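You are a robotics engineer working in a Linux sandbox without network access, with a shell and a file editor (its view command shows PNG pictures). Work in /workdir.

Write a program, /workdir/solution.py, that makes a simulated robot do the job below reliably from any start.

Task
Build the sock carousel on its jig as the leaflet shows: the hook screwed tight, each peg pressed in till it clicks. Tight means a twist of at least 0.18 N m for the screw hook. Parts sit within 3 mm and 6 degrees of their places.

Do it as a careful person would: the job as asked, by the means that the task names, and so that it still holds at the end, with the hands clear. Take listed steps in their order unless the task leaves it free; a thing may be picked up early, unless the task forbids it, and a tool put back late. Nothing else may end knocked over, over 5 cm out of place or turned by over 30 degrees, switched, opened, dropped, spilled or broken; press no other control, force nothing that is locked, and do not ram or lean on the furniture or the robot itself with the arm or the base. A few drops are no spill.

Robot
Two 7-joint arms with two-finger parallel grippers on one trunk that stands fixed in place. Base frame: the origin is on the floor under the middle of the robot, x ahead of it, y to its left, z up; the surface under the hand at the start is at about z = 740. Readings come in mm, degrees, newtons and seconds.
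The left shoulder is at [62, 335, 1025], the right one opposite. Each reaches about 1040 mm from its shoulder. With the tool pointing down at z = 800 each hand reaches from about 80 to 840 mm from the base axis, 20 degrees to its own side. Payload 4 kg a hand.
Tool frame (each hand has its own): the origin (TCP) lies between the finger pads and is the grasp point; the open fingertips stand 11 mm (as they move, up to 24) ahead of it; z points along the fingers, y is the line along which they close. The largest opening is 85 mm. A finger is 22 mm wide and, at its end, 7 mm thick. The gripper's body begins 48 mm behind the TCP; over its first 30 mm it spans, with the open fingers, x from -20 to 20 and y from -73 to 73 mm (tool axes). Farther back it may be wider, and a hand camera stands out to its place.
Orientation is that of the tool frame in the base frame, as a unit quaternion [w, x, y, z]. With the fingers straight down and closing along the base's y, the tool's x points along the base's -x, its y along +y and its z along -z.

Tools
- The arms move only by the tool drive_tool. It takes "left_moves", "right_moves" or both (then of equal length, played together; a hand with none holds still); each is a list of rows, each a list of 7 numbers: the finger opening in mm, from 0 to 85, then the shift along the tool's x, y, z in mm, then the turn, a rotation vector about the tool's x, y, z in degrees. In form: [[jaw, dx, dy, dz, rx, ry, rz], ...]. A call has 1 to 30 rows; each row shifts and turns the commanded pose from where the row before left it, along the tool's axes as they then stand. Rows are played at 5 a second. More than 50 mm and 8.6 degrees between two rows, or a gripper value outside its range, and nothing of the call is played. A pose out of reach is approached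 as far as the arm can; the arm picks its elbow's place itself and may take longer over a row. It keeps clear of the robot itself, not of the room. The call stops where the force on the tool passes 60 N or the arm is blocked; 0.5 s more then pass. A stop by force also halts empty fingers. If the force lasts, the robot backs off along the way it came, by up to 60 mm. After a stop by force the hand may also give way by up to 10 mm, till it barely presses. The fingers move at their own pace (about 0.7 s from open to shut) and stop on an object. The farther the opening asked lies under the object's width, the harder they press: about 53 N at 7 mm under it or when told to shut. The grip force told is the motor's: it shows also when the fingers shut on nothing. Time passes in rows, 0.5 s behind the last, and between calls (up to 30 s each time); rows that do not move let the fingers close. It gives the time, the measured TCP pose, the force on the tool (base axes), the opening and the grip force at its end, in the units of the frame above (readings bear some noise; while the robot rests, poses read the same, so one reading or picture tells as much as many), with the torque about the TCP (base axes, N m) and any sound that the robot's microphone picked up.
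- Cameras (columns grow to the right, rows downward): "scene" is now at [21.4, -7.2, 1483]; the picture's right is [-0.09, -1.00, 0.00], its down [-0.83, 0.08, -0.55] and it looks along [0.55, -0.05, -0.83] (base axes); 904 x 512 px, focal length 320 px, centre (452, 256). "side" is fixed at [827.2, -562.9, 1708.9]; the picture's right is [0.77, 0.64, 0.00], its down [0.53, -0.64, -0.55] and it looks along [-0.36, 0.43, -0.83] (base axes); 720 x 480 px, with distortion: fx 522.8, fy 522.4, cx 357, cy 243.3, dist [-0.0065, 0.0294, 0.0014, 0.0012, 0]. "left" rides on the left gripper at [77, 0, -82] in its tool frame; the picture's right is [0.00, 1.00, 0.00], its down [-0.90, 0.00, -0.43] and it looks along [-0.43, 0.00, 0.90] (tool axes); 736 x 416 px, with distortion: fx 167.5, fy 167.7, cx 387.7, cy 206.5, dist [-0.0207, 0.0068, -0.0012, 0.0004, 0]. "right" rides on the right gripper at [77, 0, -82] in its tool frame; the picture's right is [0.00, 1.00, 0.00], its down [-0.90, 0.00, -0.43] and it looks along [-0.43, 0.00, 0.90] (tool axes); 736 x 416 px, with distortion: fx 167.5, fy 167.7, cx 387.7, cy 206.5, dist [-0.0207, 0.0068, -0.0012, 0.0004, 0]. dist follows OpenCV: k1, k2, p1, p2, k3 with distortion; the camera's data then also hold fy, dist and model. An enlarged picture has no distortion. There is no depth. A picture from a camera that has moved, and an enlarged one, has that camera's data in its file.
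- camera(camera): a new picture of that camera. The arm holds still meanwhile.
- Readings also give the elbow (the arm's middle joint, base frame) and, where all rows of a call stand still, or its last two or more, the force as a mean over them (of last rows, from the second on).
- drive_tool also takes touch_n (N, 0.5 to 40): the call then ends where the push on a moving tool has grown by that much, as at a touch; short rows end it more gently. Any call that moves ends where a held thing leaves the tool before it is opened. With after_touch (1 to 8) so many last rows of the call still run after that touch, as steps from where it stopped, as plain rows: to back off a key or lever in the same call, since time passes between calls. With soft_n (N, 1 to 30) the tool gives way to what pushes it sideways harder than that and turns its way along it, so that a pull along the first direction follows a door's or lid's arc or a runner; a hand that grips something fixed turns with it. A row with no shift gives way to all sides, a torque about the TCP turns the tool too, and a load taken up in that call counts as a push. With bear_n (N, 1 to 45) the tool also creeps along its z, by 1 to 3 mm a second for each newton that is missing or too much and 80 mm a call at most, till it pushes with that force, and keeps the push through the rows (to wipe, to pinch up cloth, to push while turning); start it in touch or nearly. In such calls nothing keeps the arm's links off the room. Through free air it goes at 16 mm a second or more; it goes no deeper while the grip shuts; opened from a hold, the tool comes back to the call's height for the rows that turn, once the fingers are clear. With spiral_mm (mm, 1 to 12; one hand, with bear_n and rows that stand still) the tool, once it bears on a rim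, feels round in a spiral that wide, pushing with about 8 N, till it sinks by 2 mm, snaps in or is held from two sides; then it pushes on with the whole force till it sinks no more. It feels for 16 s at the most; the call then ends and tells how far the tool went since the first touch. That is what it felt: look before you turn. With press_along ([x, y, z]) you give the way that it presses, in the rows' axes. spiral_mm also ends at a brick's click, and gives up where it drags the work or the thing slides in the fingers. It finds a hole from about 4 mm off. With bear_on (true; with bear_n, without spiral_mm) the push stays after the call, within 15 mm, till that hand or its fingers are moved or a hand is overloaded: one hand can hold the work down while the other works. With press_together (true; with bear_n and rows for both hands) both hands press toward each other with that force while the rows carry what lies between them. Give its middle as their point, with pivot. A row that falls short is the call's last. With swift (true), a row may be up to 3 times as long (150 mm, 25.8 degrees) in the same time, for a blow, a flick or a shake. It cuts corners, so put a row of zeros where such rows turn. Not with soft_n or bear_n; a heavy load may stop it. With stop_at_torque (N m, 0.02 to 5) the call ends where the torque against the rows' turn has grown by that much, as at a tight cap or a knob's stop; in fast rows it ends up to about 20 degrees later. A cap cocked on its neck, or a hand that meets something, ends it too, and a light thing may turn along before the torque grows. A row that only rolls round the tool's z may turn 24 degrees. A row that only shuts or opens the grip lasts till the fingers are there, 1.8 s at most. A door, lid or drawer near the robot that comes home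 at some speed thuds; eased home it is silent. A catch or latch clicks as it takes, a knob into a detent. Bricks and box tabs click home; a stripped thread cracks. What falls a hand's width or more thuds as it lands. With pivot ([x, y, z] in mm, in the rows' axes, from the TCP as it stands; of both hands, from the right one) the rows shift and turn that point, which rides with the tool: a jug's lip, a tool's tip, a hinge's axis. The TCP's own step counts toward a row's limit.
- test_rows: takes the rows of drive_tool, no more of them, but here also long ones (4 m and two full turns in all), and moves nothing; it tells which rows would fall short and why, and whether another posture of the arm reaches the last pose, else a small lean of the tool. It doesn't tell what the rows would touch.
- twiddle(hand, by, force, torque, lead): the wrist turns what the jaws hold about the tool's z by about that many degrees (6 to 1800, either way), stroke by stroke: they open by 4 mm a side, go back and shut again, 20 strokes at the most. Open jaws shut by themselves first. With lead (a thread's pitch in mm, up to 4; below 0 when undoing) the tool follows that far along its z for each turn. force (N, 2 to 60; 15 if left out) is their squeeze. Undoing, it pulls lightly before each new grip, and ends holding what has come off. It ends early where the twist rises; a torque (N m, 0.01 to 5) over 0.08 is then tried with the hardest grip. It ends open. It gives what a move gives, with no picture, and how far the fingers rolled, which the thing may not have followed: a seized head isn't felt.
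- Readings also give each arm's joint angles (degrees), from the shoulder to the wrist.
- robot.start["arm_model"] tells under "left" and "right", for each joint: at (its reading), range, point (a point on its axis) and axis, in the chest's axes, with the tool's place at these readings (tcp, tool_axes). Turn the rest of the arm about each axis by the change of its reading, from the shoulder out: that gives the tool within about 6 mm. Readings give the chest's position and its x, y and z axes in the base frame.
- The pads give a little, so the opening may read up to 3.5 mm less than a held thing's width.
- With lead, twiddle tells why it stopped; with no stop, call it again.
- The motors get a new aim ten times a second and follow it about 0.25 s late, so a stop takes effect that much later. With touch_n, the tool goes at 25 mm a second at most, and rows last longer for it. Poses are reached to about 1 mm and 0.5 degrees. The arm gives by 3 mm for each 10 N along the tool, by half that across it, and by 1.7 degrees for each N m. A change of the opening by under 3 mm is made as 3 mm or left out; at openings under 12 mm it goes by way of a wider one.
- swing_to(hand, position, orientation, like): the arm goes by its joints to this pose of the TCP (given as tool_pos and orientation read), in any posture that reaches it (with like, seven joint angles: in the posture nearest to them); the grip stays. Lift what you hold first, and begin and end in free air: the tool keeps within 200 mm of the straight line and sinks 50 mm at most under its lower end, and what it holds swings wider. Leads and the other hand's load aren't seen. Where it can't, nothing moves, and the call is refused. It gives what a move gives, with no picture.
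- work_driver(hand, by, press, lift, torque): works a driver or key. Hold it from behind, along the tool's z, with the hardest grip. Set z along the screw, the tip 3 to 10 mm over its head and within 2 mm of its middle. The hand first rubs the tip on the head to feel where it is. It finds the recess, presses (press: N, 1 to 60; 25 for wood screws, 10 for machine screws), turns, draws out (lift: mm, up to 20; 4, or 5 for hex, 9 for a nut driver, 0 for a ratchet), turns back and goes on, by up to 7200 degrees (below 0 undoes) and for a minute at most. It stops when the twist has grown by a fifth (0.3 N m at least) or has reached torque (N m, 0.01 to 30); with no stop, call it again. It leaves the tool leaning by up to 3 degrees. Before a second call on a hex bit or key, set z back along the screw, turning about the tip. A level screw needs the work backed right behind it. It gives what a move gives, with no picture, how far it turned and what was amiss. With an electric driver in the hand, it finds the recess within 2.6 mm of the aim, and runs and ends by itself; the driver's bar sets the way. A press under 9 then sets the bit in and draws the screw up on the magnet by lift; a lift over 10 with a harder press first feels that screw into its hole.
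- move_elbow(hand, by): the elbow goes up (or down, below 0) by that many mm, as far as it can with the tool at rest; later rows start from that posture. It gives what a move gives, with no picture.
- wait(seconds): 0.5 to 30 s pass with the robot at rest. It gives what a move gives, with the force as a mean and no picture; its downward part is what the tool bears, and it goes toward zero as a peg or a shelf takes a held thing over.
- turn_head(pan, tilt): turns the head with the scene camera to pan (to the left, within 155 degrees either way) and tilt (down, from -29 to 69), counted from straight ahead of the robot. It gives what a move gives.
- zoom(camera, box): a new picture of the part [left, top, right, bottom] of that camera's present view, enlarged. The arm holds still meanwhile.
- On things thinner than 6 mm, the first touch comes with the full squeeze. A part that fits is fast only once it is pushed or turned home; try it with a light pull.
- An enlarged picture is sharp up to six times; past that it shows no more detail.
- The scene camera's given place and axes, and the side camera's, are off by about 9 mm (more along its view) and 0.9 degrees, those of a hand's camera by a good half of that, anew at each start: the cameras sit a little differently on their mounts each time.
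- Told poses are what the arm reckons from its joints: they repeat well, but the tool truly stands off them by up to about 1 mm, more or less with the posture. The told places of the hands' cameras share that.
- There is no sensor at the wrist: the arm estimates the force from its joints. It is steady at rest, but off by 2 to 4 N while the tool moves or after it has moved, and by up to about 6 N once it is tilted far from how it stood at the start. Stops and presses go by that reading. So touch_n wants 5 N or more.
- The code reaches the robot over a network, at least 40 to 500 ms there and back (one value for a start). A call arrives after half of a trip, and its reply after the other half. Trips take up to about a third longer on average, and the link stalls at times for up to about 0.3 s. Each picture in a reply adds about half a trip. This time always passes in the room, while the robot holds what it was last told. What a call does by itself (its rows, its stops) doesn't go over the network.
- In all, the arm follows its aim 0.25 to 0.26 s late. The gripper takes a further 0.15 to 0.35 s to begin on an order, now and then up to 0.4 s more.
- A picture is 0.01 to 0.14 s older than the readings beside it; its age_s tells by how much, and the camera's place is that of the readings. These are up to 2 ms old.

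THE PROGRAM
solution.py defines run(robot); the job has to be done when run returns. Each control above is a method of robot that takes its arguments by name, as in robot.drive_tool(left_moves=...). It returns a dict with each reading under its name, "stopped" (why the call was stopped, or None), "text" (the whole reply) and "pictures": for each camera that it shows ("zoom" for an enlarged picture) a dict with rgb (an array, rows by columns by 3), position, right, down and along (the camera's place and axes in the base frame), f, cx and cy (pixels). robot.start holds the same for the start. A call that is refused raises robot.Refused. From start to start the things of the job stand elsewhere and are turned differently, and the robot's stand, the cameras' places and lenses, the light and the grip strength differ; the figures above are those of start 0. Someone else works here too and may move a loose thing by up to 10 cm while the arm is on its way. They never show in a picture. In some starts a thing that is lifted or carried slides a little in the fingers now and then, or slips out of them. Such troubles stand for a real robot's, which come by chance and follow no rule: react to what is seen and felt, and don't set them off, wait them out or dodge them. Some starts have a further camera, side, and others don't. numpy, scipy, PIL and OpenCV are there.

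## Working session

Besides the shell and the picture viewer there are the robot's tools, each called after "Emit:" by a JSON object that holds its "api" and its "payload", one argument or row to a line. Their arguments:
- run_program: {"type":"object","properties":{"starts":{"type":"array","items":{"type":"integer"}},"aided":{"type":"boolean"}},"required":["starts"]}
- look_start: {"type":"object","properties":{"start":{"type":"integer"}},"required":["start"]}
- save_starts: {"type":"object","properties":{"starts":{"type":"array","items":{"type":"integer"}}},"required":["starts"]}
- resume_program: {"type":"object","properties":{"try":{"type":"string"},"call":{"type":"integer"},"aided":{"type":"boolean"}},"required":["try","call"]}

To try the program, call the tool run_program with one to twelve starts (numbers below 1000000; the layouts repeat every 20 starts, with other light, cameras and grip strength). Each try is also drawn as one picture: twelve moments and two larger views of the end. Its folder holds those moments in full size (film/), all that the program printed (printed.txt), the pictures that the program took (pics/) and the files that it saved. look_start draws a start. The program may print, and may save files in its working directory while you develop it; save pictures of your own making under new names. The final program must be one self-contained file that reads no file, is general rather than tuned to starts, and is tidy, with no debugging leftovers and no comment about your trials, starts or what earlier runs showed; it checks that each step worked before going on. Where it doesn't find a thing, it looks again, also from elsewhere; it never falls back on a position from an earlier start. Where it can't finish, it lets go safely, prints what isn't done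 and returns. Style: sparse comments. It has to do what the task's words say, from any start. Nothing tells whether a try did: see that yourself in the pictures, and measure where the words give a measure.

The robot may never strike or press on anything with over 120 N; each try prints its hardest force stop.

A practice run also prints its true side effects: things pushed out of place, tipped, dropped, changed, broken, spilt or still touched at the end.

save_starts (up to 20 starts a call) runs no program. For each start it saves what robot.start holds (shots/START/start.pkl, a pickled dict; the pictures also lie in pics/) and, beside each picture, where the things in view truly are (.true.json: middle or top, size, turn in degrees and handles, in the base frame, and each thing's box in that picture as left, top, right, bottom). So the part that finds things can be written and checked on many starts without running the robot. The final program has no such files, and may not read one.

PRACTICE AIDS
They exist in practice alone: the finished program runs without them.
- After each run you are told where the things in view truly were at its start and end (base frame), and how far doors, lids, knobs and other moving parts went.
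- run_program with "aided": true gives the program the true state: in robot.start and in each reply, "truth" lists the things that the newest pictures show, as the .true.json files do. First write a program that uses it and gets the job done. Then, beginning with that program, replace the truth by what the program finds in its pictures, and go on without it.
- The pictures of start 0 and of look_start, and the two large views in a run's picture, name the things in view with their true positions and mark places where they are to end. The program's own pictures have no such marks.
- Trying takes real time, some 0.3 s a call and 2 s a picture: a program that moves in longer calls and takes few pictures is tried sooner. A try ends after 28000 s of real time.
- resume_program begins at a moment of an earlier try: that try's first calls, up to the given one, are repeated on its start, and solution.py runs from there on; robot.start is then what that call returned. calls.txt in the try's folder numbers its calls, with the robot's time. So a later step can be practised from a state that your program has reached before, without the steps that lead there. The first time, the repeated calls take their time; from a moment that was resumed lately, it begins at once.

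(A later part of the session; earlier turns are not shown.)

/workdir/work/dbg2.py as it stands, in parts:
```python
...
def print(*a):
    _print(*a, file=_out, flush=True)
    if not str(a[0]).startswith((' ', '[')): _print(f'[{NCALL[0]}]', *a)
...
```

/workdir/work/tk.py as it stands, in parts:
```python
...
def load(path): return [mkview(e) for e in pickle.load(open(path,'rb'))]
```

```bash
cd /workdir && grep -v -E "^ +v[0-9]+ (sight|check_held|review)" runs/052_start18/trace.txt | head -150 | cut -c1-200; cat work/t6.py; cat work/dbg2.py
```

```text
[6] t16.0 survey 
[20] t34.2 calibrate right
   mount [  5.    -6.96 -11.86] rv[ 0.1  -0.23 -0.2 ] jig [ 3.23  3.87 -1.43] rv[-0.07 -0.1   0.11]
[41] t63.6 calibrate left
   mount [-0.64 -2.77 -8.83] rv[-0.13 -0.01 -0.2 ] jig [ 3.13  4.95 -0.14] rv[-0.06 -0.12  0.2 ]
    [('cover', 805, 27, 740, 0), ('hook', 739, -145, 754, 96), ('hub', 504, -331, 740, 0), ('arm', 527, 432, 740, 0), ('arm', 651, 371, 740, 0), ('arm', 769, 315, 740, 0), ('arm', 458, 385, 740, 0)] y
[64] t98.3 grasp 
    v18 <lambda> [-1.21  0.71  0.  ] rv[ 0.    0.   -0.14] 0.96 x 0.92
    v19 <lambda> [-0.05 -0.42  0.  ] rv[ 0.    0.   -0.08] 0.79 x 0.93
    pick left cover [799.6  31.6 763.9] gap 57.8 lean 17 posture [713.  61. -26.]
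[73] t118.7 set_down left
[78] t131.3 grasp 
    v21 <lambda> [0.58 0.32 0.  ] rv[ 0.    0.   -0.28] 0.90 x 0.87
    v21 <lambda> [0.65 0.02 0.  ] rv[  0.    0.  -10.4] 0.58 x 0.61
    v21 <lambda> [ 0.61 -0.22  0.  ] rv[ 0.    0.   -0.19] 0.51 x 0.50
    v21 <lambda> [ 0.49 -0.44  0.  ] rv[0.   0.   4.89] 0.54 x 0.54
    v22 <lambda> [-0.04 -0.11  0.  ] rv[ 0.    0.   -0.05] 0.84 x 0.88
    v22 <lambda> [-0.1 -0.1  0. ] rv[ 0.    0.   -5.78] 0.58 x 0.58
    v22 <lambda> [-0.12 -0.04  0.  ] rv[ 0.    0.   -0.16] 0.56 x 0.52
    v22 <lambda> [-0.11 -0.01  0.  ] rv[0.   0.   5.55] 0.59 x 0.64
    pick right hub [ 500.6 -331.2  765.1] gap 58.1 lean 9 posture [399.  18.  32.]
[89] t149.3 insert right hub#0 
    v25 <lambda> [-0.13  0.08  0.  ] rv[ 0.   -0.    0.04] 0.80 x 0.80
    miss [ 0.22 -0.21 -0.3 ] F [0.4 0.5 3.4] posture [672.  65. -45.]
    v26 inspect [ 0.29  0.68 -0.47] rv[0.04 0.01 0.41] 0.87 x 0.80
[100] t167.2 grasp 
    v27 <lambda> [-0.45  0.3   0.  ] rv[ 0.    0.   -0.03] 0.90 x 0.95
    v27 <lambda> [-0.11 -0.3   0.  ] rv[ 0.    0.   -0.05] 0.65 x 0.59
    v27 <lambda> [-0.41  0.3   0.  ] rv[ 0.    0.   -0.03] 0.89 x 0.80
    v27 <lambda> [-0.11 -0.3   0.  ] rv[ 0.    0.   -0.05] 0.74 x 0.56
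    v28 <lambda> [0.37 0.08 0.  ] rv[ 0.    0.   -0.05] 0.86 x 0.93
    v28 <lambda> [-0.38 -0.05  0.  ] rv[ 0.    0.   -0.01] 0.65 x 0.54
    pick left arm [523.6 423.3 766.8] gap 20.1 lean 0 posture [474.  36.  61.]
[111] t184.8 insert left arm#1 
    miss [0.1  0.43 0.58] F [1.8 2.5 3.6] posture [646.  69.  61.]
    v32 inspect [-0.06  0.6   0.83] rv[ 0.21 -0.2  -0.06] 0.96 x 0.97
[121] t199.5 grasp 
    v33 <lambda> [0.19 0.09 0.  ] rv[0.   0.   0.04] 0.95 x 0.91
    v33 <lambda> [-0.52 -0.08  0.  ] rv[0.   0.   0.05] 0.62 x 0.56
    v33 <lambda> [0.22 0.08 0.  ] rv[0.   0.   0.05] 0.96 x 0.77
    v33 <lambda> [-0.52 -0.08  0.  ] rv[0.   0.   0.05] 0.73 x 0.52
    v34 <lambda> [0.24 0.1  0.  ] rv[0.   0.   0.03] 0.88 x 0.89
    v34 <lambda> [-0.26 -0.01  0.  ] rv[0.   0.   0.09] 0.63 x 0.52
    pick left arm [651.9 363.1 767.6] gap 20.1 lean 0 posture [592.  52.  92.]
[130] t212.9 insert left arm#4 
    miss [-0.11 -0.24  0.42] F [-2.1  1.7  2.6] posture [684.  76. -19.]
    v38 inspect [ 0.   -0.45  0.63] rv[ 0.33  0.08 -0.02] 0.93 x 0.97
[140] t229.9 grasp 
    v39 <lambda> [-0.13 -0.95  0.  ] rv[ 0.    0.   -0.28] 0.94 x 0.93
    v39 <lambda> [0.36 1.01 0.  ] rv[ 0.   0.  -0.3] 0.62 x 0.57
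    v39 <lambda> [-0.17 -0.97  0.  ] rv[ 0.    0.   -0.27] 0.93 x 0.76
    v39 <lambda> [0.36 1.01 0.  ] rv[ 0.   0.  -0.3] 0.72 x 0.54
    v40 <lambda> [-0.05  0.01  0.  ] rv[ 0.    0.   -0.16] 0.92 x 0.95
    v40 <lambda> [0.3  0.02 0.  ] rv[ 0.    0.   -0.15] 0.63 x 0.59
    pick left arm [769.8 318.9 768.3] gap 20.1 lean 9 posture [702.  73.  86.]
[149] t244.8 insert left arm#2 
    v43 <lambda> [-0.32  0.06  0.  ] rv[-0.    0.   -0.04] 0.88 x 0.77
      [156] t258.2 left [555.5 158.2 850.4] F[1.2, 2.6, -1.3] gap 20 heard None  touch
    miss [ 0.9  -0.38  0.97] F [ 1.2  2.6 -1.3] posture [502.  41. -30.]
    v44 inspect [-0.65 -0.19  0.49] rv[0.01 0.06 0.05] 0.98 x 0.95
[159] t261.2 grasp 
    v45 <lambda> [-0.47  2.74  0.  ] rv[0.   0.   2.66] 0.89 x 0.98
    v45 <lambda> [-0.05 -2.76  0.  ] rv[0.   0.   2.66] 0.57 x 0.61
    v45 <lambda> [-0.51  2.74  0.  ] rv[0.   0.   2.66] 0.87 x 0.79
    v45 <lambda> [-0.44 -2.77  0.  ] rv[0.   0.   2.66] 0.67 x 0.58
    v46 <lambda> [-0.14 -0.06  0.  ] rv[ 0.    0.   -0.01] 0.90 x 0.96
    v46 <lambda> [0.2  0.06 0.  ] rv[0. 0. 0.] 0.60 x 0.62
    pick left arm [455.5 376.3 766.5] gap 20.1 lean 0 posture [399.  26. -92.]
[168] t274.2 insert left arm#3 
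      TRUTH [170] left carousel arm in hand [-7.75 -0.01 20.29] -> [-8.03 -0.05 22.64] at [552.0, 39.0, 851.0] tilt 0 gap 20.1
    v49 <lambda> [ 0.13 -0.04  0.  ] rv[-0.    0.    0.17] 0.98 x 0.84
    miss [0.48 0.06 0.95] F [-3.1  2.8  4.2] posture [592.  60.  74.]
    v50 inspect [-0.65  0.67  0.42] rv[ 0.    0.13 -0.22] 0.95 x 0.93
[179] t293.5 grasp 
    v51 <lambda> [ 1.24 -0.23  0.  ] rv[ 0.    0.   -0.18] 0.97 x 0.95
    v52 <lambda> [ 0.04 -0.14  0.  ] rv[ 0.   0.  -0.1] 0.91 x 0.95
    pick left cover [751.3 550.  763.1] gap 57.8 lean 9 posture [674.  57.  -9.]
[188] t308.6 insert left cover#5 
    v55 <lambda> [-0.11 -0.47  0.  ] rv[-0.   0.  -1.3] 0.97 x 0.88
      [196] t326.2 left [614.2 104.  857.1] F[-1.8, 1.3, -0.8] gap 57 heard None  touch
    miss [ 0.36 -0.4   0.5 ] F [-1.8  1.3 -0.8] posture [602.  60. -84.]
    v56 inspect [0.81 0.16 0.06] rv[-0.13  0.21 -0.  ] 0.95 x 0.96
[199] t329.2 grasp 
    v57 <lambda> [-1.47 -0.15  0.  ] rv[-0.   -0.   -0.24] 0.82 x 0.58
    v57 <lambda> [-1.5  -0.49  0.  ] rv[ 0.    0.   -1.23] 0.67 x 0.58
    v58 <lambda> [-0.5   0.05  0.  ] rv[0. 0. 0.] 0.77 x 0.65
    pick right hook [ 741.9 -145.8  768.5] gap 27.0 lean 9 posture [674.  61. -48.]
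[210] t349.9 pass_on right hook#6
    v61 pass_on [1.69 1.17 0.44] rv[ 1.19 -1.4   2.42] 0.83 x 0.85
[224] t375.2 insert left hook#6 
    v64 <lambda> [-0.13 -1.18  0.  ] rv[-0.  0.  0.] 0.93 x 0.63
      [232] t391.0 left [613.6  98.8 918. ] F[0.6, 1.6, -2.7] gap 6 heard None  touch
    miss [-0.5  -0.52  7.33] F [ 0.6  1.6 -2.7] posture [633.  73. 128.]
[232] t391.0 screw left hook#6 
      twist 223 [614.2 100.4 916.5] F[-1.2  5.3 10.1] Tz 0.21 j7 69.9 gap 6.5 elbow [408.9, 331.8, 1260.0]
      twist 180 [613.6  99.8 909.7] F[-1.9  4.  -1.1] Tz -0.07 j7 115.9 gap 6.8 elbow [308.0, 117.0, 1289.0]
      twist 180 [613.6  99.6 909.2] F[ 1.7  2.9 -3. ] Tz 0.07 j7 114.3 gap 6.8 elbow [310.9, 125.0, 1292.9]
      twist 180 [613.8 100.3 907.7] F[-1.4  5.  -1.3] Tz 0.02 j7 115.1 gap 6.8 elbow [309.1, 121.1, 1291.9]
      twist 180 [613.3 100.2 907.3] F[-3.   2.9 -1.6] Tz 0.06 j7 116.4 gap 6.8 elbow [306.9, 113.9, 1288.2]
      twist 180 [613.5  99.9 907.1] F[-1.   3.2 -1.7] Tz 0.01 j7 117.4 gap 6.8 elbow [307.0, 108.9, 1284.1]
      twist 180 [613.6  99.8 905.7] F[-0.4  5.1 -0.8] Tz 0.01 j7 118.0 gap 6.8 elbow [306.0, 103.0, 1280.0]
      twist 180 [613.7  99.8 905.6] F[-2.3  4.  -2.1] Tz -0.01 j7 119.0 gap 6.8 elbow [306.0, 98.0, 1274.9]
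      twist 180 [613.5  99.9 904.7] F[-1.6  3.1 -2.4] Tz 0.07 j7 120.0 gap 6.8 elbow [305.0, 94.0, 1271.9]
      twist 180 [613.8 100.  904.2] F[-1.8  2.7 -1. ] Tz -0.02 j7 121.5 gap 6.8 elbow [303.9, 86.1, 1266.1]
      twist 180 [613.4 100.3 903.6] F[-0.4  2.5 -2.7] Tz 0.09 j7 122.8 gap 6.8 elbow [303.1, 80.9, 1261.0]
      [278] t533.4 left [613.3 100.9 902.6] F[-0.6, 2.4, -3.7] gap 7 heard None  torque
      twist 180 [613.3 100.9 902.6] F[-0.6  2.4 -3.7] Tz 0.0 j7 104.3 gap 6.8 elbow [302.0, 69.9, 1249.9]
      YAW after -78 [('hub', 4), ('arm', 0), ('arm', 0), ('arm', 0), ('arm', 0)]
      twist 4 [613.6 100.7 902.6] F[-2.7  4.  -2.2] Tz 0.11 j7 34.1 gap 6.8 elbow [303.8, 46.0, 1216.1]
      YAW after 3.8 [('hub', 0), ('arm', 0), ('arm', 0), ('arm', 0), ('arm', 0)]
      twist 40 [613.7 101.1 902.1] F[-8.5  5.1 29.2] Tz -0.06 j7 64.9 gap 6.8 elbow [303.9, 100.1, 1279.1]
      YAW after 40 [('hub', 0), ('arm', 0), ('arm', 0), ('arm', 0), ('arm', 0)]
      twist 4 [613.8 101.2 902.1] F[-10.8   6.2  28.8] Tz -0.02 j7 68.4 gap 6.8 elbow [304.9, 103.0, 1280.8]
      twist 4 [613.9 101.2 902.1] F[-9.5  5.3 29.5] Tz 0.0 j7 71.8 gap 6.8 elbow [306.2, 105.1, 1282.1]
      twist 4 [613.8 101.3 902.1] F[-9.1  4.9 30.2] Tz -0.03 j7 75.2 gap 6.8 elbow [306.0, 107.8, 1284.1]
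      twist 4 [613.8 101.3 902. ] F[-9.9  5.7 29.8] Tz 0.07 j7 78.7 gap 7.2 elbow [307.0, 109.9, 1285.0]
      twist 4 [613.9 101.4 902. ] F[-8.   6.1 28.4] Tz 0.23 j7 82.2 gap 7.2 elbow [307.2, 112.9, 1286.9]
      twist 4 [613.9 101.3 902. ] F[-8.5  5.3 27.8] Tz 0.21 j7 85.8 gap 7.2 elbow [308.2, 113.7, 1288.1]
      twist 4 [613.9 101.3 902. ] F[-9.8  3.9 27.5] Tz 0.27 j7 89.4 gap 7.2 elbow [308.0, 116.8, 1289.0]
      twist 4 [613.9 101.4 901.9] F[-8.8  3.8 27.4] Tz 0.26 j7 93.0 gap 7.2 elbow [309.0, 119.8, 1290.9]
      twist 4 [613.9 101.3 901.9] F[-6.4  5.1 28.4] Tz 0.26 j7 97.1 gap 7.2 elbow [308.9, 118.9, 1291.1]
      twist 4 [613.9 101.3 901.9] F[-7.6  3.2 27.1] Tz 0.34 j7 100.4 gap 7.2 elbow [308.9, 121.1, 1292.8]
      YAW after 4 [('hub', -1), ('arm', 0), ('arm', -1), ('arm', 0), ('arm', 0)]
      twist 4 [614.  101.2 901.9] F[-7.4  2.9 27.7] Tz 0.41 j7 103.7 gap 7.2 elbow [309.9, 123.9, 1293.9]
      YAW after 4 [('hub', -1), ('arm', 0), ('arm', -1), ('arm', 0), ('arm', 0)]
      twist 4 [614.  101.2 901.8] F[-8.3  5.4 26.6] Tz 0.47 j7 107.4 gap 7.2 elbow [311.1, 126.9, 1295.1]
      YAW after 4 [('hub', -1), ('arm', 0), ('arm', -1), ('arm', 0), ('arm', 0)]
      twist 4 [614.  101.2 901.8] F[-8.7  4.3 26.9] Tz 0.5 j7 110.6 gap 7.6 elbow [311.1, 129.0, 1296.9]
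      YAW after 4 [('hub', -1), ('arm', 0), ('arm', -1), ('arm', 0), ('arm', 0)]
      twist 4 [614.1 101.2 901.8] F[-7.2  5.3 26.5] Tz 0.5 j7 114.2 gap 7.6 elbow [311.1, 131.9, 1297.9]
      YAW after 4 [('hub', -1), ('arm', 0), ('arm', -1), ('arm', 0), ('arm', 0)]
      twist 4 [614.1 101.2 901.8] F[-7.3  3.2 27.7] Tz 0.6 j7 118.3 gap 7.6 elbow [310.0, 130.9, 1297.9]
      YAW after 4 [('hub', -1), ('arm', 0), ('arm', -1), ('arm', 0), ('arm', 0)]
      twist 4 [614.1 101.1 901.8] F[-8.   6.1 28.1] Tz 0.63 j7 121.6 gap 7.6 elbow [310.9, 133.0, 1298.9]
      YAW after 4 [('hub', -1), ('arm', 0), ('arm', -1), ('arm', 0), ('arm', 0)]
      twist 4 [614.2 101.1 901.7] F[-7.6  4.6 27.1] Tz 0.74 j7 125.1 gap 8.0 elbow [312.0, 136.0, 1300.9]
      YAW after 4 [('hub', -1), ('arm', 0), ('arm', -1), ('arm', 0), ('arm', 0)]
      twist 4 [614.2 101.  901.7] F[-7.9  4.9 26.5] Tz 0.8 j7 128.4 gap 8.0 elbow [312.1, 138.0, 1302.0]
      YAW after 4 [('hub', -1), ('arm', 0), ('arm', -1), ('arm', 0), ('arm', 0)]
      [325] t604.2 left [613.5 100.6 902.9] F[-0.8, 1.1, -2.4] gap 7 heard None  torque
      twist 163 [613.5 100.6 902.9] F[-0.8  1.1 -2.4] Tz -0.44 j7 -25.4 gap 7.2 elbow [301.1, 48.8, 1226.0]
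      YAW after -78 [('hub', 3), ('arm', 0), ('arm', 0), ('arm', 0), ('arm', 0)]
      twist 4 [613.4 100.8 903. ] F[-0.9  1.8 -4.1] Tz 0.03 j7 -97.3 gap 6.8 elbow [306.2, 33.1, 1193.0]
      YAW after 3.8 [('hub', 2), ('arm', -1), ('arm', -1), ('arm', -1), ('arm', 0)]
      twist 40 [613.6 100.8 902.1] F[-7.5  3.6 28.5] Tz 0.41 j7 -65.7 gap 7.2 elbow [303.0, 80.1, 1261.1]
      YAW after 40 [('hub', 1), ('arm', 0), ('arm', -1), ('arm', -1), ('arm', 0)]
      twist 4 [613.8 100.8 902.1] F[-8.9  3.2 26.5] Tz 0.39 j7 -61.9 gap 7.6 elbow [302.9, 82.1, 1263.2]
      YAW after 4 [('hub', 1), ('arm', 0), ('arm', -1), ('arm', -1), ('arm', 0)]
      twist 4 [613.9 100.8 902.1] F[-9.2  4.  29.4] Tz 0.5 j7 -58.4 gap 7.6 elbow [302.9, 83.9, 1264.8]
      YAW after 4 [('hub', 1), ('arm', 0), ('arm', -1), ('arm', -1), ('arm', 0)]
import sys,time; sys.path.insert(0,'work')
from tk import *
class FR:
    def __init__(s,k): s.start=pickle.load(open(f'shots/{k}/start.pkl','rb'))
W={}
_bl=best_lie; SC=[]
_ly=Survey.lying
def overlap(a,b,_o=overlap): return _o(a,b)
for s in map(int,sys.argv[1:]) if len(sys.argv)>1 else range(20):
    vs=load(glob.glob(f'runs/02[01]_start{s}/log.pkl')[0]); job=Builder(FR(s)); t0=time.time()
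    S=lambda:[vs[k] for k in (0,1,4,5)]
    ok=job.find_stands(S()); 
    for h in job.hands: h.jig=job.jig
    job.find_parts(S()); ok2=[k.name for k in job.missing()]; W[s]=(job.jig,job.rest,job.leaflet,[(p.kind.name,p.pose,p.lie and p.kind.lies.index(p.lie)) for p in job.loose])
    out=[]; t1=time.time()
    def fill(seat,parts=None):
        try: plan=job.plan_pick(seat,parts)
        except Mishap: plan=None
        seat.filled=True; seat.done=seat.kind.shape is not PEG
        if plan is None: out.append(f'{seat.kind.name}:NONE'); return
        part,take=plan; job.loose.remove(part); h=take.hand
        g=easiest(job_stances(h,seat,[take.grip]))
        if g is None:
            seat.filled=False; p,c=job.best_pass(seat.kind,h,take.grip,job.seat_stances(job.other(h),seat,seat.kind.grips)); seat.filled=True
            out.append(f'{seat.kind.name[:3]}:{h.side[0]}{take.strain+take.squeeze:.1f}>'+(f'pass{c:.1f}@{p[2][1,3]:.0f},{p[2][2,3]:.0f}' if p else 'RELAY'))
        else: out.append(f'{seat.kind.name[:3]}:{h.side[0]}{take.strain+take.squeeze:.1f}+{g.strain+g.squeeze:.1f}'+(f'^{tilt(take.tool@FLIP):.0f}' if tilt(take.tool@FLIP)>3 else ''))
    def job_stances(h,seat,g):
        seat.filled=False; r=job.seat_stances(h,seat,g); seat.filled=True; return r
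    def press(seats):
        options=[[st for h in job.hands for st in stances(h,[h.jig@seat.place],THUMBS,job.room(h,seat),25)] for seat in seats]
        ch,c=cheapest((sum(s.strain for s in g),lambda g=g:crowding(g),g) for g in product(*options) if len({s.hand for s in g})==len(g))
        if c>.7: out.append(f'P{c:.1f}')
        for x in seats: x.done=True
    job.fill=fill; job.fit_hook=fill; job.press=press
    job.fetch=lambda plan:out.append('MOVE '+plan()[0].kind.name+str(round(plan()[1].strain+plan()[1].squeeze,1))); job.set_down=lambda h:0; job.make_way()
    while not all(x.done for x in job.seats): job.advance()
    print(s,ok,ok2,f'{t1-t0:.0f}s {time.time()-t1:.0f}s',' '.join(out).replace('0.0','0'),flush=True)
if len(sys.argv)==1: pickle.dump(W,open('work/worlds.pkl','wb'))


# ======== development only
import pickle, time, traceback, os
np.set_printoptions(precision=2, suppress=True, linewidth=200)
VIEWS, FITS, STUDIES, TRUTH, JOB, LAST, REL, STATES = [], [], [], [], [], {}, {}, {}
def ps(T): return f"{T[:3,3]} rv{rotvec(T)}"
def dump(): pickle.dump(dict(views=VIEWS, fits=FITS, truth=TRUTH, states=STATES, studies=STUDIES), open('log2.pkl', 'wb'))
NCALL = [0]; SABOTAGE = False
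_out = open('trace.txt', 'w'); _print = print
def print(*a):
    _print(*a, file=_out, flush=True)
    if not str(a[0]).startswith((' ', '[')): _print(f'[{NCALL[0]}]', *a)
NAMES = {'hub': 'carousel hub', 'arm': 'carousel arm', 'cover': 'hub cover', 'hook': 'screw hook', 'red peg': 'red', 'yellow peg': 'yellow'}
def _kn(k): return next(n for n in KINDS if KINDS[n] is k)
def _sh(s): return (s.solids, s.corners)
def _wrap():
    global fit, stray_pose, traces, sits
    z0, d0, f0, s0, tr0, si0 = Hand.zoom, Hand.drive, fit, stray_pose, traces, sits
    def zoom(self, middle, share):
        v = z0(self, middle, share); v.n = len(VIEWS)
        VIEWS.append(dict(png=cv2.imencode('.jpg', v.rgb, [1, 97])[1], f=v.f, centre=v.centre, told=v.told, pose=v.pose, solids=v.mask.solids, corners=v.mask.corners, side=self.side, grey=self.grey, gap=self.gap, call=NCALL[0], truth=LAST.get('truth')))
        return v
    def drive(self, rows, **o):
        r = d0(self, rows, **o)
        st = str(r['stopped'])
        if r['stopped'] or r.get('heard') or 'out of reach' in r['text']:
            st = 'touch' if 'changed by as much' in st else 'torque' if 'torque grew' in st else st[:150]
            print(f"      [{NCALL[0]}] t{r['t']} {self.side} {self.pose[:3,3]} F{self.read('force')} gap {self.gap} heard {r.get('heard')} {'OUT OF REACH' if 'out of reach' in r['text'] else ''} {st}")
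        return r
    def fit2(views, shape, T, spread=FLAT, reaches=FINE):
        T2, s = f0(views, shape, T, spread, reaches)
        who = [f.name for f in traceback.extract_stack()[-7:-1]]
        v = views[0]
        if not {'lying', 'refine', 'stray_pose'} & set(who):
            p, _ = v.visible(shape, T2)
            who = [w for w in who if w not in ('match', 'best_lie', 'sits', 'sits2', '<listcomp>', '<genexpr>')][-1]
            FITS.append(dict(view=v.n, who=who, T0=T, T=T2, share=s, px=v.project(apply(T2, p)).astype(np.float32)))
            e = sum(w.explained(shape, T2) for w in views)
            print(f"    v{v.n} {who} {ps(inv(T) @ T2)} {s:.2f} x {e[0] / (e[1] + 1e-6):.2f}")
        return T2, s
    def stray(views, kind, spot, alike):
        t = time.time(); r = s0(views, kind, spot, alike)
        STUDIES.append(dict(what='stray', views=[(v.n, _sh(v.mask)) for v in views], kind=_kn(kind), spot=spot, alike=_sh(alike), r=r))
        tru = [(x['centre'], x['tilt']) for v in views for x in VIEWS[v.n]['truth'] or [] if x['name'].startswith(NAMES[kind.name])]
        tru = min(tru, key=lambda x: np.linalg.norm(spot - x[0]), default=None)
        print(f"  study#{len(STUDIES) - 1} {kind.name} v{views[0].n}.. spot {spot.round()} score {r[0]:.2f}", r[1] is not None and f"mid {apply(r[1], (kind.shape.cloud.min(0) + kind.shape.cloud.max(0)) / 2)} tilt {tilt(r[1]):.0f}", 'true', tru, f'{time.time() - t:.0f}s')
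        return r
    def traces2(views, colour, alike):
        r = tr0(views, colour, alike)
        STUDIES.append(dict(what='traces', views=[(v.n, _sh(v.mask)) for v in views], colour=colour, alike=_sh(alike), r=r))
        print(f"  traces#{len(STUDIES) - 1} {colour}", [x.round().tolist() for x in r])
        return r
    Hand.zoom, Hand.drive, fit, stray_pose, traces = zoom, drive, fit2, stray, traces2
    def traced(cls, name, after=None):
        f = getattr(cls, name)
        def g(self, *a, **k):
            tag = ' '.join(x.side if isinstance(x, Hand) else x.kind.name + (f'#{self.seats.index(x)}' if isinstance(x, Seat) else '') if hasattr(x, 'kind') else '' for x in a)
            print(f"[{NCALL[0]}] t{LAST.get('t')} {name} {tag}")
            r = f(self, *a, **k)
            if after: after(self, r, *a)
            return r
        setattr(cls, name, g)
    traced(Bench, 'survey', lambda j, r: print('   ', [(p.kind.name, *p.pose[:3, 3].round().astype(int).tolist(), round(tilt(p.pose))) for p in j.loose if p.lie or tilt(p.pose) > 5 or p.kind.shape is not PEG], ''.join(p.kind.name[0] for p in j.loose if p.kind.shape is PEG), 'missing', [k.name for k in j.missing()]))
    traced(Bench, 'review', lambda j, r: print('   ', ''.join('.fD'[s.filled + s.done] for s in j.seats)))
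    traced(Bench, 'calibrate', lambda j, r, h: print('   mount', ps(h.mount), 'jig', ps(inv(j.jig) @ h.jig)))
    traced(Carrier, 'grasp', lambda j, h, *a: print('    pick', h.side, h.part.kind.name, h.pose[:3, 3], 'gap', h.read('finger_gap'), 'lean', round(tilt(h.pose @ FLIP)), 'posture', np.round(h.posture(h.pose))))
    traced(Builder, 'insert', lambda j, r, h, *a: print('    miss', (h.pose - r @ h.hold.pose @ h.bias)[:3, 3], 'F', h.force, 'posture', np.round(h.posture(h.pose))))
    for n in ('pass_on', 'set_down', 'extract'): traced(Carrier, n)
    traced(Builder, 'screw'); traced(Builder, 'press')
    sw = Hand.swing
    def swing(self, T, j):
        a = self.read('joint angles'); sw(self, T, j); print('  swing', self.side, a, '->', self.read('joint angles'), self.reply['stopped'])
    Hand.swing = swing
    t0 = Builder.twist
    def twist(self, hand, angle, *a, **k):
        r = t0(self, hand, angle, *a, **k)
        if angle > 0: print(f"      twist {angle:.0f} {hand.pose[:3,3]} F{hand.force} Tz {hand.read('torque')[2]} j7 {hand.read('joint angles')[6]} gap {hand.read('finger_gap')} elbow {hand.read('elbow')}")
        if LAST.get('truth') and (angle in (-78, 3.8, 40) or angle == 4 and hand.read('torque')[2] > .3):
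            tr = self.robot._r.zoom(camera=hand.side, box=[0, 0, 736, 416])['truth']
            print(f"      YAW after {angle}", [(x['name'][-3:], int(x['yaw'] % 90 - 45)) for x in tr if x['centre'][2] > 820 and x['name'][-3:] in ('hub', 'arm')])
        return r
    Builder.twist = twist
_wrap()
def tpose(r, side):
    w, x, y, z = r[side + '_orientation']; T = shift(*r[side + '_tool_pos']); T[:3, :3] = Rotation.from_quat([x, y, z, w]).as_matrix(); return T
def watch(r, name):
    TRUTH.append(dict(call=NCALL[0], t=r.get('t'), left=tpose(r, 'left'), right=tpose(r, 'right'), gaps=(r['left_finger_gap'], r['right_finger_gap']), truth=r['truth']))
    for h in JOB[0].hands:
        if not h.part: REL.pop(h.side, None); continue
        T = tpose(r, h.side)
        c = [t for t in r['truth'] if t['name'].startswith(NAMES[h.part.kind.name])]
        if not c: continue
        e = apply(T @ inv(h.hold.pose), (h.part.kind.shape.cloud.min(0) + h.part.kind.shape.cloud.max(0)) / 2)
        t = min(c, key=lambda t: np.linalg.norm(e - t['centre'])); q = apply(inv(T), t['centre'])
        if h.side in REL and np.linalg.norm(q - REL[h.side]) > 2.2: print(f"      TRUTH [{NCALL[0]}] {h.side} {t['name']} in hand {REL[h.side]} -> {q} at {t['centre']} tilt {t['tilt']} gap {r[h.side + '_finger_gap']}"); REL[h.side] = q
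        REL.setdefault(h.side, q)
def _pp(p): return p and (_kn(p.kind), p.pose, p.kind.lies.index(p.lie) if p.lie else None, p.stray)
def state(j):
    return pickle.loads(pickle.dumps(dict(jig=j.jig, rest=j.rest, leaflet=j.leaflet, seats=[(s.filled, s.done, s.place) for s in j.seats], loose=[_pp(p) for p in j.loose], doubted=j.doubted,
        hands=[dict(mount=h.mount, bias=h.bias, jig=h.jig, jaw=h.jaw, part=_pp(h.part), hold=h.part and (h.hold.pose, h.hold.width), lens={k: h.lens[k] for k in ('f', 'cx', 'cy')}) for h in j.hands])))
for _n in ('advance', 'withdraw'):
    def _w(f):
        def g(self, *a): STATES[NCALL[0]] = state(self); return f(self, *a)
        return g
    setattr(Builder, _n, _w(getattr(Builder, _n)))
_init = Bench.__init__
def _i(self, robot): _init(self, robot); JOB.append(self)
Bench.__init__ = _i
KNOWN = [1692.5, 1672.7, 1613.5, 1613.6, 1659.7, 1679.1, 1718.5, 1693.1, 1664.7, 1680.0, 1660.8, 1686.6, 1713.0, 1671.3, 1698.2, 1660.8, 1642.6, 1395.3, 1478.7, 1563.4]
SAB = dict(on=False, left=0, part=None, rows=None)
def sabotage(k):
    """test drops: the fingers are opened on the way"""
    h = JOB[0].holder()
    if not SAB['on'] or not h or f'{h.side}_moves' not in k: return
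    rng = SAB['rng']
    if SAB['part'] is not h.part:
        SAB['part'], SAB['rows'] = h.part, None
        SAB['near'] = None
        if SAB['left'] and rng.random() < SAB_P[h.part.kind.name]:
            if rng.random() < SAB_NEAR: SAB['near'] = rng.uniform(120, 230)
            else: SAB['rows'] = int(rng.integers(*SAB_ROWS)) + 3 * (h.part.kind.shape is PEG)
    rows = k[f'{h.side}_moves'] = [list(r) for r in k[f'{h.side}_moves']]
    if SAB['near'] and 'touch_n' not in k and h.pose[2, 3] > 0:
        T = h.aim
        for i, r in enumerate(rows):
            T = T @ nudge(r[1:])
            if np.linalg.norm((T - JOB[0].jig)[:2, 3]) < SAB['near'] and np.linalg.norm((T - h.aim)[:2, 3]) > 20: SAB['rows'], SAB['near'] = i, None; break
    if SAB['rows'] is None: return
    if 'touch_n' in k: SAB['rows'] = None; return
    if SAB['rows'] < len(rows):
        for r in rows[SAB['rows']:]: r[0] = min(85, h.hold.width + 25)
        print(f'SABOTAGE {h.part.kind.name} row {SAB["rows"]}/{len(rows)} from {h.pose[:3, 3]}'); SAB['rows'] = None; SAB['left'] -= 1
        h.jaw = rows[-1][0]; SAB['fell'] = h
    else: SAB['rows'] -= len(rows)
_ch = Hand.check_hold
def _check(self):
    if SAB.get('fell') is self:
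        SAB['fell'] = None; self.grip(0)
    _ch(self)
Hand.check_hold = _check
SAB_P = {'hub': .15, 'arm': .05, 'cover': .25, 'hook': .25, 'red peg': .3, 'yellow peg': .4}; SAB_ROWS = (0, 6); SAB_NEAR = .8
class Spy:
    def __init__(self, robot): self._r = robot; self.start = robot.start; self.Refused = robot.Refused
    def __getattr__(self, name):
        f = getattr(self._r, name)
        def g(**k):
            NCALL[0] += 1
            if name == 'drive_tool' and JOB: sabotage(k)
            r = f(**k)
            LAST.update({x: r[x] for x in ('t', 'truth') if x in r})
            if 'truth' in r and 'left_tool_pos' in r and JOB: watch(r, name)
            if name == 'test_rows' and 'would fall short' in r['text']: print('      TEST', r['text'][:260].replace('\n', ' '))
            return r
        return g
_run = run
def run(robot):
    t = time.time()
    sig = round(float(np.sum(robot.start['pictures']['left']['position'])), 1)
    if SABOTAGE and sig not in KNOWN: SAB.update(on=True, left=3, rng=np.random.default_rng(int(sig * 10)))
    try: _run(Spy(robot))
    finally: dump(); print(f'real {time.time() - t:.0f}s robot {LAST.get("t")} calls {NCALL[0]} views {len(VIEWS)}')
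```

```bash
cd /workdir && grep -v -E "^ +v[0-9]+ |YAW|twist" runs/052_start18/trace.txt | sed -n 60,110p | cut -c1-220; cat work/tk.py; cat src/e_hand.py
```

```text
    pick right red peg [ 750.5 -349.5  830.6] gap 14.1 lean 1 posture [695.  77. -89.]
[438] t793.3 pass_on right red peg#7
[438] t793.3 set_down right
Trying again: the red peg may have tipped over.
[449] t816.0 survey 
[463] t834.2 review 
    DDDDDDD........
  traces#2 red [[755.0, -346.0, 777.0], [859.0, 162.0, 836.0], [901.0, 141.0, 813.0]]
  study#3 red peg v101.. spot [ 755. -346.  777.] score 0.79 mid [ 753.14 -347.84  776.37] tilt 1 true ([752.0, -347.0, 777.0], 1) 8s
    [] yyryryrr missing []
[509] t905.1 grasp 
    pick right red peg [ 750.2 -345.4  831. ] gap 14.1 lean 9 posture [671.  67. -68.]
[518] t930.8 pass_on right red peg#7
[518] t930.8 set_down right
      [521] t939.9 right [ 750.7 -126.8  830.7] F[0.9, 2.0, 0.0] gap 14 heard None  touch
Trying again: the red peg may have tipped over.
[529] t955.6 survey 
[543] t974.1 review 
    DDDDDDD........
  traces#4 red [[753.0, -124.0, 792.0], [857.0, 162.0, 838.0], [901.0, 141.0, 813.0]]
  swing left [32.6, 37.8, 93.6, 97.1, -38.0, 86.6, 34.4] -> [-28.5, 14.6, -8.2, 94.7, 2.2, 71.0, -10.3] None
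  study#5 red peg v122.. spot [ 753. -124.  792.] score 0.76 mid [ 753.46 -125.2   776.95] tilt 0 true ([753.0, -125.0, 777.0], 0) 7s
    [] yyryryrr missing []
[590] t1051.4 grasp 
    pick right red peg [ 750.6 -126.6  830.9] gap 14.1 lean 9 posture [683.  66.  15.]
[599] t1074.5 pass_on right red peg#7
[599] t1074.5 set_down right
      [602] t1082.4 right [ 749.5 -350.5  830.8] F[1.7, 3.5, 0.1] gap 14 heard None  touch
Trying again: the red peg may have tipped over.
  swing right [31.6, 42.1, 97.8, 96.8, -41.8, 90.3, 39.1] -> [-28.5, 14.4, -7.9, 95.0, 1.9, 70.7, -9.7] None
[611] t1102.8 survey 
[625] t1123.0 review 
    DDDDDDD........
  traces#6 red [[756.0, -350.0, 772.0], [861.0, 162.0, 833.0], [902.0, 141.0, 810.0]]
  study#7 red peg v143.. spot [ 756. -350.  772.] score 0.80 mid [ 752.94 -350.45  776.56] tilt 1 true ([752.0, -350.0, 777.0], 1) 9s
    [] yyryryrr missing []
[671] t1197.2 grasp 
    pick right red peg [ 750.4 -353.1  830.9] gap 14.1 lean 9 posture [660.  62.  38.]
[680] t1221.6 pass_on right red peg#7
[680] t1221.6 set_down right
      [683] t1230.2 right [ 749.5 -125.8  830.9] F[1.1, 2.7, -0.2] gap 14 heard None  touch
Trying again: the red peg may have tipped over.
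[691] t1246.4 survey 
[705] t1265.9 review 
    DDDDDDD........
  traces#8 red [[752.0, -123.0, 791.0], [856.0, 162.0, 838.0], [900.0, 141.0, 812.0]]
  study#9 red peg v164.. spot [ 752. -123.  791.] score 0.81 mid [ 753.29 -123.97  776.53] tilt 1 true ([752.0, -124.0, 777.0], 0) 9s
    [] yyryryrr missing []
[751] t1337.1 grasp 
    pick right red peg [ 749.8 -125.1  830.9] gap 14.1 lean 9 posture [679.  64.  13.]
[760] t1361.8 pass_on right red peg#7
import sys,glob,pickle,json,os
for f in sorted(glob.glob('/workdir/src/[a-y]_*.py')): exec(compile(open(f).read(),f,'exec'))
np.set_printoptions(precision=2, suppress=True, linewidth=200)
def draw(view,items,sc=1.0,reach=None):
    im=cv2.resize(view.rgb[:,:,::-1],None,fx=sc,fy=sc,interpolation=cv2.INTER_CUBIC).copy()
    for shape,T in items:
        p,t=view.visible(shape,T)
        for u in view.project(apply(T,p)):
            cv2.circle(im,tuple(np.round(((u+.5)*sc-.5)*16).astype(int)),12,(255,0,255),-1,cv2.LINE_AA,4)
    return im
def tile(ims,cols,out,sc=1):
    H=max(i.shape[0] for i in ims);W=max(i.shape[1] for i in ims)
    rows=(len(ims)+cols-1)//cols
    M=np.zeros((rows*H,cols*W,3),np.uint8)
    for k,i in enumerate(ims): M[k//cols*H:k//cols*H+i.shape[0],k%cols*W:k%cols*W+i.shape[1]]=i
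    if sc!=1: M=cv2.resize(M,None,fx=sc,fy=sc,interpolation=cv2.INTER_AREA)
    cv2.imwrite(out,M)
def ps(T): return f"{T[:3,3]} rv{rotvec(T)}"
def fitdims(build,dims,free,stage,nv,spread,reaches):
    """stage(v)-> list of (view,T); joint fit of dims"""
    dims=dict(dims); v=np.zeros(nv); spread=np.r_[spread,np.full(len(free),3.)]
    for reach in reaches:
        sh=build(**dims); pairs=[]
        for view,T in stage(v):
            idx,p,t=view.visible(sh,T)
            pairs.append((idx,apply(inv(T),view.eye),*view.find_edges(apply(T,p),t@T[:3,:3].T,reach)))
        weight=np.concatenate([p[-1] for p in pairs])
        def mis(u,s): return np.concatenate([((view.project(apply(T,s.edges(eye)[0][idx]))-px)*n).sum(1) for (view,T),(idx,eye,px,n,_) in zip(stage(u),pairs)])
        m=mis(v,sh); J=[(mis(v+.01*e,sh)-m)/.01 for e in np.eye(nv)]
        for k in free:
            for eps in (1e-4,-1e-4):
                s2=build(**{**dims,k:dims[k]+eps})
                if len(s2.points)==len(sh.points) and len(s2.cores)==len(sh.cores): break
            J.append((mis(v,s2)-m)/eps)
        J=np.stack(J,1); left=m
        for soft in (reach,reach/2,reach/4,reach/4):
            w=weight/(1+(left/soft)**2)**2/.25
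            st=-np.linalg.solve(J.T@(J*w[:,None])+np.diag(spread**-2.),J.T@(w*m)+np.r_[v,np.zeros(len(free))]/spread**2); left=m+J@st
        v=v+st[:nv]
        for k,x in zip(free,st[nv:]): dims[k]+=x
    stage(v)
    print('median miss',np.median(np.abs(left[weight>.3])),'share',np.mean((weight>.15)&(np.abs(left)<.4)))
    print({k:round(float(x),2) for k,x in dims.items()})
    return v,dims
class FH:
    def __init__(self,mount=np.eye(4),grey=np.full(3,85.)): self.mount=mount; self.offset=np.zeros(3); self.grey=grey
def mkview(e):
    C=e['told']; rgb=e['rgb'] if 'rgb' in e else cv2.imdecode(e['png'],1)
    v=View(dict(rgb=rgb,f=e['f'],cx=e['centre'][0]+.5,cy=e['centre'][1]+.5,right=C[:3,0],down=C[:3,1],along=C[:3,2],position=C[:3,3]),FH(inv(C)@e['pose'],e.get('grey',np.full(3,85.))))
    v.mask.solids=list(e['solids']); v.mask.corners=list(e.get('corners',[])); v.mask=v.mask if 'corners' in e else Shape().add(gripper_shape(85,False),v.tool); v.e=e; v.tag=e.get('tag'); return v
def load(path): return [mkview(e) for e in pickle.load(open(path,'rb'))]
# ---------------------------------------------------------------- the hands

WRIST, UPPER_ARM, FOREARM = 310.0, 421.0, 314.0
NEAR, FAR = 275.0, 722.0
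PARKED = [-30, 15, -10, 95, 2, 71, -10]
MISSES = 2      # after so many failures to put a part in, it is set down and taken anew


class Mishap(Exception):
    """A step went wrong, perhaps at a spot; a new look and another attempt may mend it."""

    def __init__(self, text, spot=None):
        super().__init__(text)
        self.spot = spot


class Blocked(Mishap):
    """A hand can't get somewhere, but nothing has changed."""


def clicks_in(reply):
    return str(reply.get("heard")).count("snap")


class Hand:
    def __init__(self, robot, side):
        self.robot, self.side = robot, side
        self.sign = 1 if side == "left" else -1
        self.shoulder = np.array([62.0, 335.0 * self.sign, 1025.0])
        self.lens = robot.start["pictures"][side]
        self.reply = robot.start
        self.aim = self.pose
        self.jaw = 85.0
        self.mount = np.eye(4)      # how the camera truly sits
        self.bias = np.eye(4)       # from the pose that the camera gives to the one that is read
        self.jig = None             # the jig as this hand sees it
        self.part = self.hold = None
        self.clicks = 0
        self.misses = 0             # how often the held part failed to go in
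        self.failed = []            # tool poses at which something went wrong
        off = apply(inv(self.pose @ CAMERA), self.lens["position"])
        self.offset = off - np.clip(off, -1.5, 1.5)     # of the camera's told place from the usual one
        self.grey = table_colour(View(self.lens, self).behind(gripper_shape(self.gap, False).moved(self.pose)))

    def read(self, name):
        return self.reply[f"{self.side}_{name}"]

    @property
    def pose(self):
        w, x, y, z = self.read("orientation")
        T = shift(*self.read("tool_pos"))
        T[:3, :3] = Rotation.from_quat([x, y, z, w]).as_matrix()
        return T

    @property
    def gap(self):
        return round(self.read("finger_gap"))

    @property
    def force(self):
        return np.array(self.read("force"))

    def posture(self, T):
        """The wrist's distance from the shoulder, its bend and its roll, with the elbow up."""
        x, y, z = T[:3, :3].T
        way = T[:3, 3] - WRIST * z - self.shoulder
        reach, (c, s) = np.linalg.norm(way), way[:2] / np.hypot(*way[:2])
        pitch = np.arcsin(way[2] / reach) - np.arccos(np.clip(
            (reach ** 2 + FOREARM ** 2 - UPPER_ARM ** 2) / (2 * reach * FOREARM), -1, 1))
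        bend = np.arccos(np.clip(z @ [c * np.cos(pitch), s * np.cos(pitch), np.sin(pitch)], -1, 1))
        ahead = np.array([c, s, -0.6])
        return reach, np.degrees(bend), np.degrees(np.arctan2(ahead @ y, ahead @ x))

    def strain(self, T):
        reach, bend, roll = self.posture(T)
        if not (NEAR < reach < FAR and bend < 112 and abs(roll) < 168):
            return np.inf
        return (2 * ramp(reach, 670, FAR) ** 2 + 2 * ramp(-reach, -350, -NEAR) + ramp(bend, 95, 112)
                + ramp(abs(roll), 110, 168))

    def doubt(self, T):
        return 2.5 * sum(distance < 25 and angle < 12 for distance, angle in (apart(T, U) for U in self.failed))

    def within_reach(self, T):
        way = T[:3, 3] - WRIST * T[:3, 2] - self.shoulder
        reach = np.linalg.norm(way)
        if reach > FAR:
            return shift(*way[:2] * (np.sqrt(FAR ** 2 - way[2] ** 2) / np.hypot(*way[:2]) - 1)) @ T
        return shift(*way * max(NEAR / reach - 1, 0)) @ T

    def rows(self, poses, step=48.0, spin=8.4):
        """Rows through the poses and the aim after each; rounding is carried into the next row."""
        rows, aims, last = [], [self.aim], self.aim
        for goal in poses:
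            way, swing = goal[:3, 3] - last[:3, 3], rotvec(inv(last) @ goal)
            n = int(max(1, np.ceil(np.linalg.norm(way) / step), np.ceil(np.linalg.norm(swing) / spin)))
            for part in np.arange(1, n + 1) / n:
                move = inv(aims[-1]) @ shift(*way * part) @ last @ turn(*swing * part)
                row = np.r_[move[:3, 3].round(1), rotvec(move).round(2)]
                rows.append([self.jaw, *row.tolist()])
                aims.append(aims[-1] @ nudge(row))
            last = goal
        return rows, aims

    def can(self, poses):
        rows, _ = self.rows(poses[::-(len(poses) // 28 + 1)][::-1], 1000, 170)
        return "would fall short" not in self.robot.test_rows(**{f"{self.side}_moves": rows})["text"]

    def drive(self, rows, **options):
        self.reply = self.robot.drive_tool(**{f"{self.side}_moves": rows}, **options)
        self.clicks += clicks_in(self.reply)
        return self.reply

    def swing(self, T, joints):
        x, y, z, w = Rotation.from_matrix(T[:3, :3]).as_quat().tolist()
        self.reply = self.robot.swing_to(hand=self.side, position=T[:3, 3].tolist(), orientation=[w, x, y, z],
                                         like=joints)
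        self.aim = self.pose

    def go(self, *poses, step=48.0, spin=8.4, **options):
        """Moves through the poses; False where it was stopped or fell short."""
        rows, aims = self.rows(poses, step, spin)
        for part in np.array_split(np.arange(len(rows)), -(-len(rows) // 30)):
            reply = self.drive([rows[k] for k in part], **options)
            first, self.aim = aims[part[0]], aims[part[-1] + 1]
            if reply["stopped"] or "out of reach" in reply["text"]:
                if "row's line" in str(reply["stopped"]) and len(poses) == 1:
                    way = unit(self.aim[:3, 3] - first[:3, 3])
                    self.aim = shift(*way * (way @ (self.pose - self.aim)[:3, 3])) @ self.aim
                else:
                    self.aim = self.pose
                self.check_hold()
                return False
        self.check_hold()
        return True

    def rise(self, height, step=15.0):
        return self.go(shift(z=height) @ self.aim, step=step)

    def settle(self, T):
        """Comes to the pose more closely than a single move does."""
        self.go(T @ inv(self.pose) @ self.aim, step=4)
        for gain in (0.5, 1, 1, 1):
            miss = (T - self.pose)[:2, 3]
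            if np.hypot(*miss) < 0.35:
                break
            aim = shift(*gain * miss) @ self.aim
            self.go(shift(0, 3, 4) @ aim, shift(z=2) @ aim, aim, step=1.7)

    def pause(self):
        self.drive([[self.jaw, 0, 0, 0, 0, 0, 0]] * 2)

    def grip(self, jaw):
        self.jaw = float(jaw)
        self.drive([[self.jaw, 0, 0, 0, 0, 0, 0]])

    def check_hold(self):
        if self.part and (self.gap < self.hold.width - 4 or "left the tool" in str(self.reply["stopped"])):
            name = self.part.kind.name
            self.grip(0)
            self.hold.width, self.misses = self.gap, MISSES
            if self.gap < 3:
                self.part = None
            raise Mishap(f"the {name} has slipped in or out of the {self.side} hand")

    def release(self, jaw):
        self.part = None
        self.grip(jaw)

    @property
    def load(self):
        """The held part in the tool's frame."""
        return self.part.kind.shape.moved(inv(self.hold.pose)) if self.part else Shape()

    def look(self, points, border=8.0):
        """An enlarged picture that takes in the points, with a border in mm."""
        size = np.array(self.lens["rgb"].shape[1::-1])
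        q = apply(inv(self.pose @ CAMERA @ self.mount), points)
        scale = self.lens["f"] / np.maximum(q[:, 2:], 20)
        pixels = scale * q[:, :2] + [self.lens["cx"], self.lens["cy"]]
        low, high = (pixels - scale * border).min(0), (pixels + scale * border).max(0)
        return self.zoom((low + high) / 2, ((high - low) / size).max())

    def zoom(self, middle, share):
        size = np.array(self.lens["rgb"].shape[1::-1])
        half = size / 2 * np.clip(share, 1 / 6, 0.9)
        middle = np.clip(middle, half, size - half)
        box = np.round(np.r_[middle - half, middle + half]).astype(int).tolist()
        view = View(self.robot.zoom(camera=self.side, box=box)["pictures"]["zoom"], self)
        view.mask.add(gripper_shape(self.gap, False), view.tool).add(self.load, view.tool, False)
        self.bias = inv(view.tool) @ self.pose
        return view
```

```bash
cd /workdir && grep -v -E "^ +v[0-9]+ |YAW|twist" runs/052_start18/trace.txt | sed -n 44,62p | cut -c1-220; python - <<'E'
import pickle
L=pickle.load(open('runs/052_start18/log2.pkl','rb'))
print(list(L['states']))
E
ls runs/052_start18 runs/052_start18/film
```

```text
      [278] t533.4 left [613.3 100.9 902.6] F[-0.6, 2.4, -3.7] gap 7 heard None  torque
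      [325] t604.2 left [613.5 100.6 902.9] F[-0.8, 1.1, -2.4] gap 7 heard None  torque
[346] t636.8 grasp 
    pick right red peg [ 585.3 -274.7  839.4] gap 14.1 lean 0 posture [540.  52. -96.]
[357] t654.5 pass_on right red peg#7
[357] t654.5 set_down right
      TRUTH [360] right red hanging peg in hand [-0.2  -0.05 52.8 ] -> [-0.4   0.44 55.3 ] at [751.0, -349.0, 777.0] tilt 0 gap 14.1
      [360] t662.6 right [ 751.6 -349.4  832.3] F[-0.2, 1.2, -1.2] gap 14 heard None  touch
Trying again: the red peg may have tipped over.
[369] t679.5 survey 
[383] t697.2 review 
    DDDDDDD........
  traces#0 red [[755.0, -347.0, 776.0], [856.0, 162.0, 838.0], [903.0, 141.0, 811.0]]
  study#1 red peg v80.. spot [ 755. -347.  776.] score 0.77 mid [ 751.7  -348.77  776.39] tilt 1 true ([751.0, -348.0, 777.0], 1) 9s
    [] yyryryrr missing []
[429] t766.2 grasp 
    pick right red peg [ 750.5 -349.5  830.6] gap 14.1 lean 1 posture [695.  77. -89.]
[438] t793.3 pass_on right red peg#7
[438] t793.3 set_down right
[0, 78, 100, 121, 140, 159, 179, 199, 224, 346, 362, 429, 443, 509, 523, 590, 604, 671, 685, 751, 765, 831, 845, 912, 926, 992, 1006, 1072, 1086, 1152, 1166, 1233, 1247, 1313, 1327, 1393, 1407]
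runs/052_start18:
calls.txt
film
film.png
log2.pkl
pics
printed.txt
solution.py
trace.txt

runs/052_start18/film:
00_0s.png
01_56s.png
02_138s.png
03_220s.png
04_356s.png
05_555s.png
06_843s.png
07_1041s.png
08_1292s.png
09_1596s.png
10_2184s.png
11_2505s.png
```

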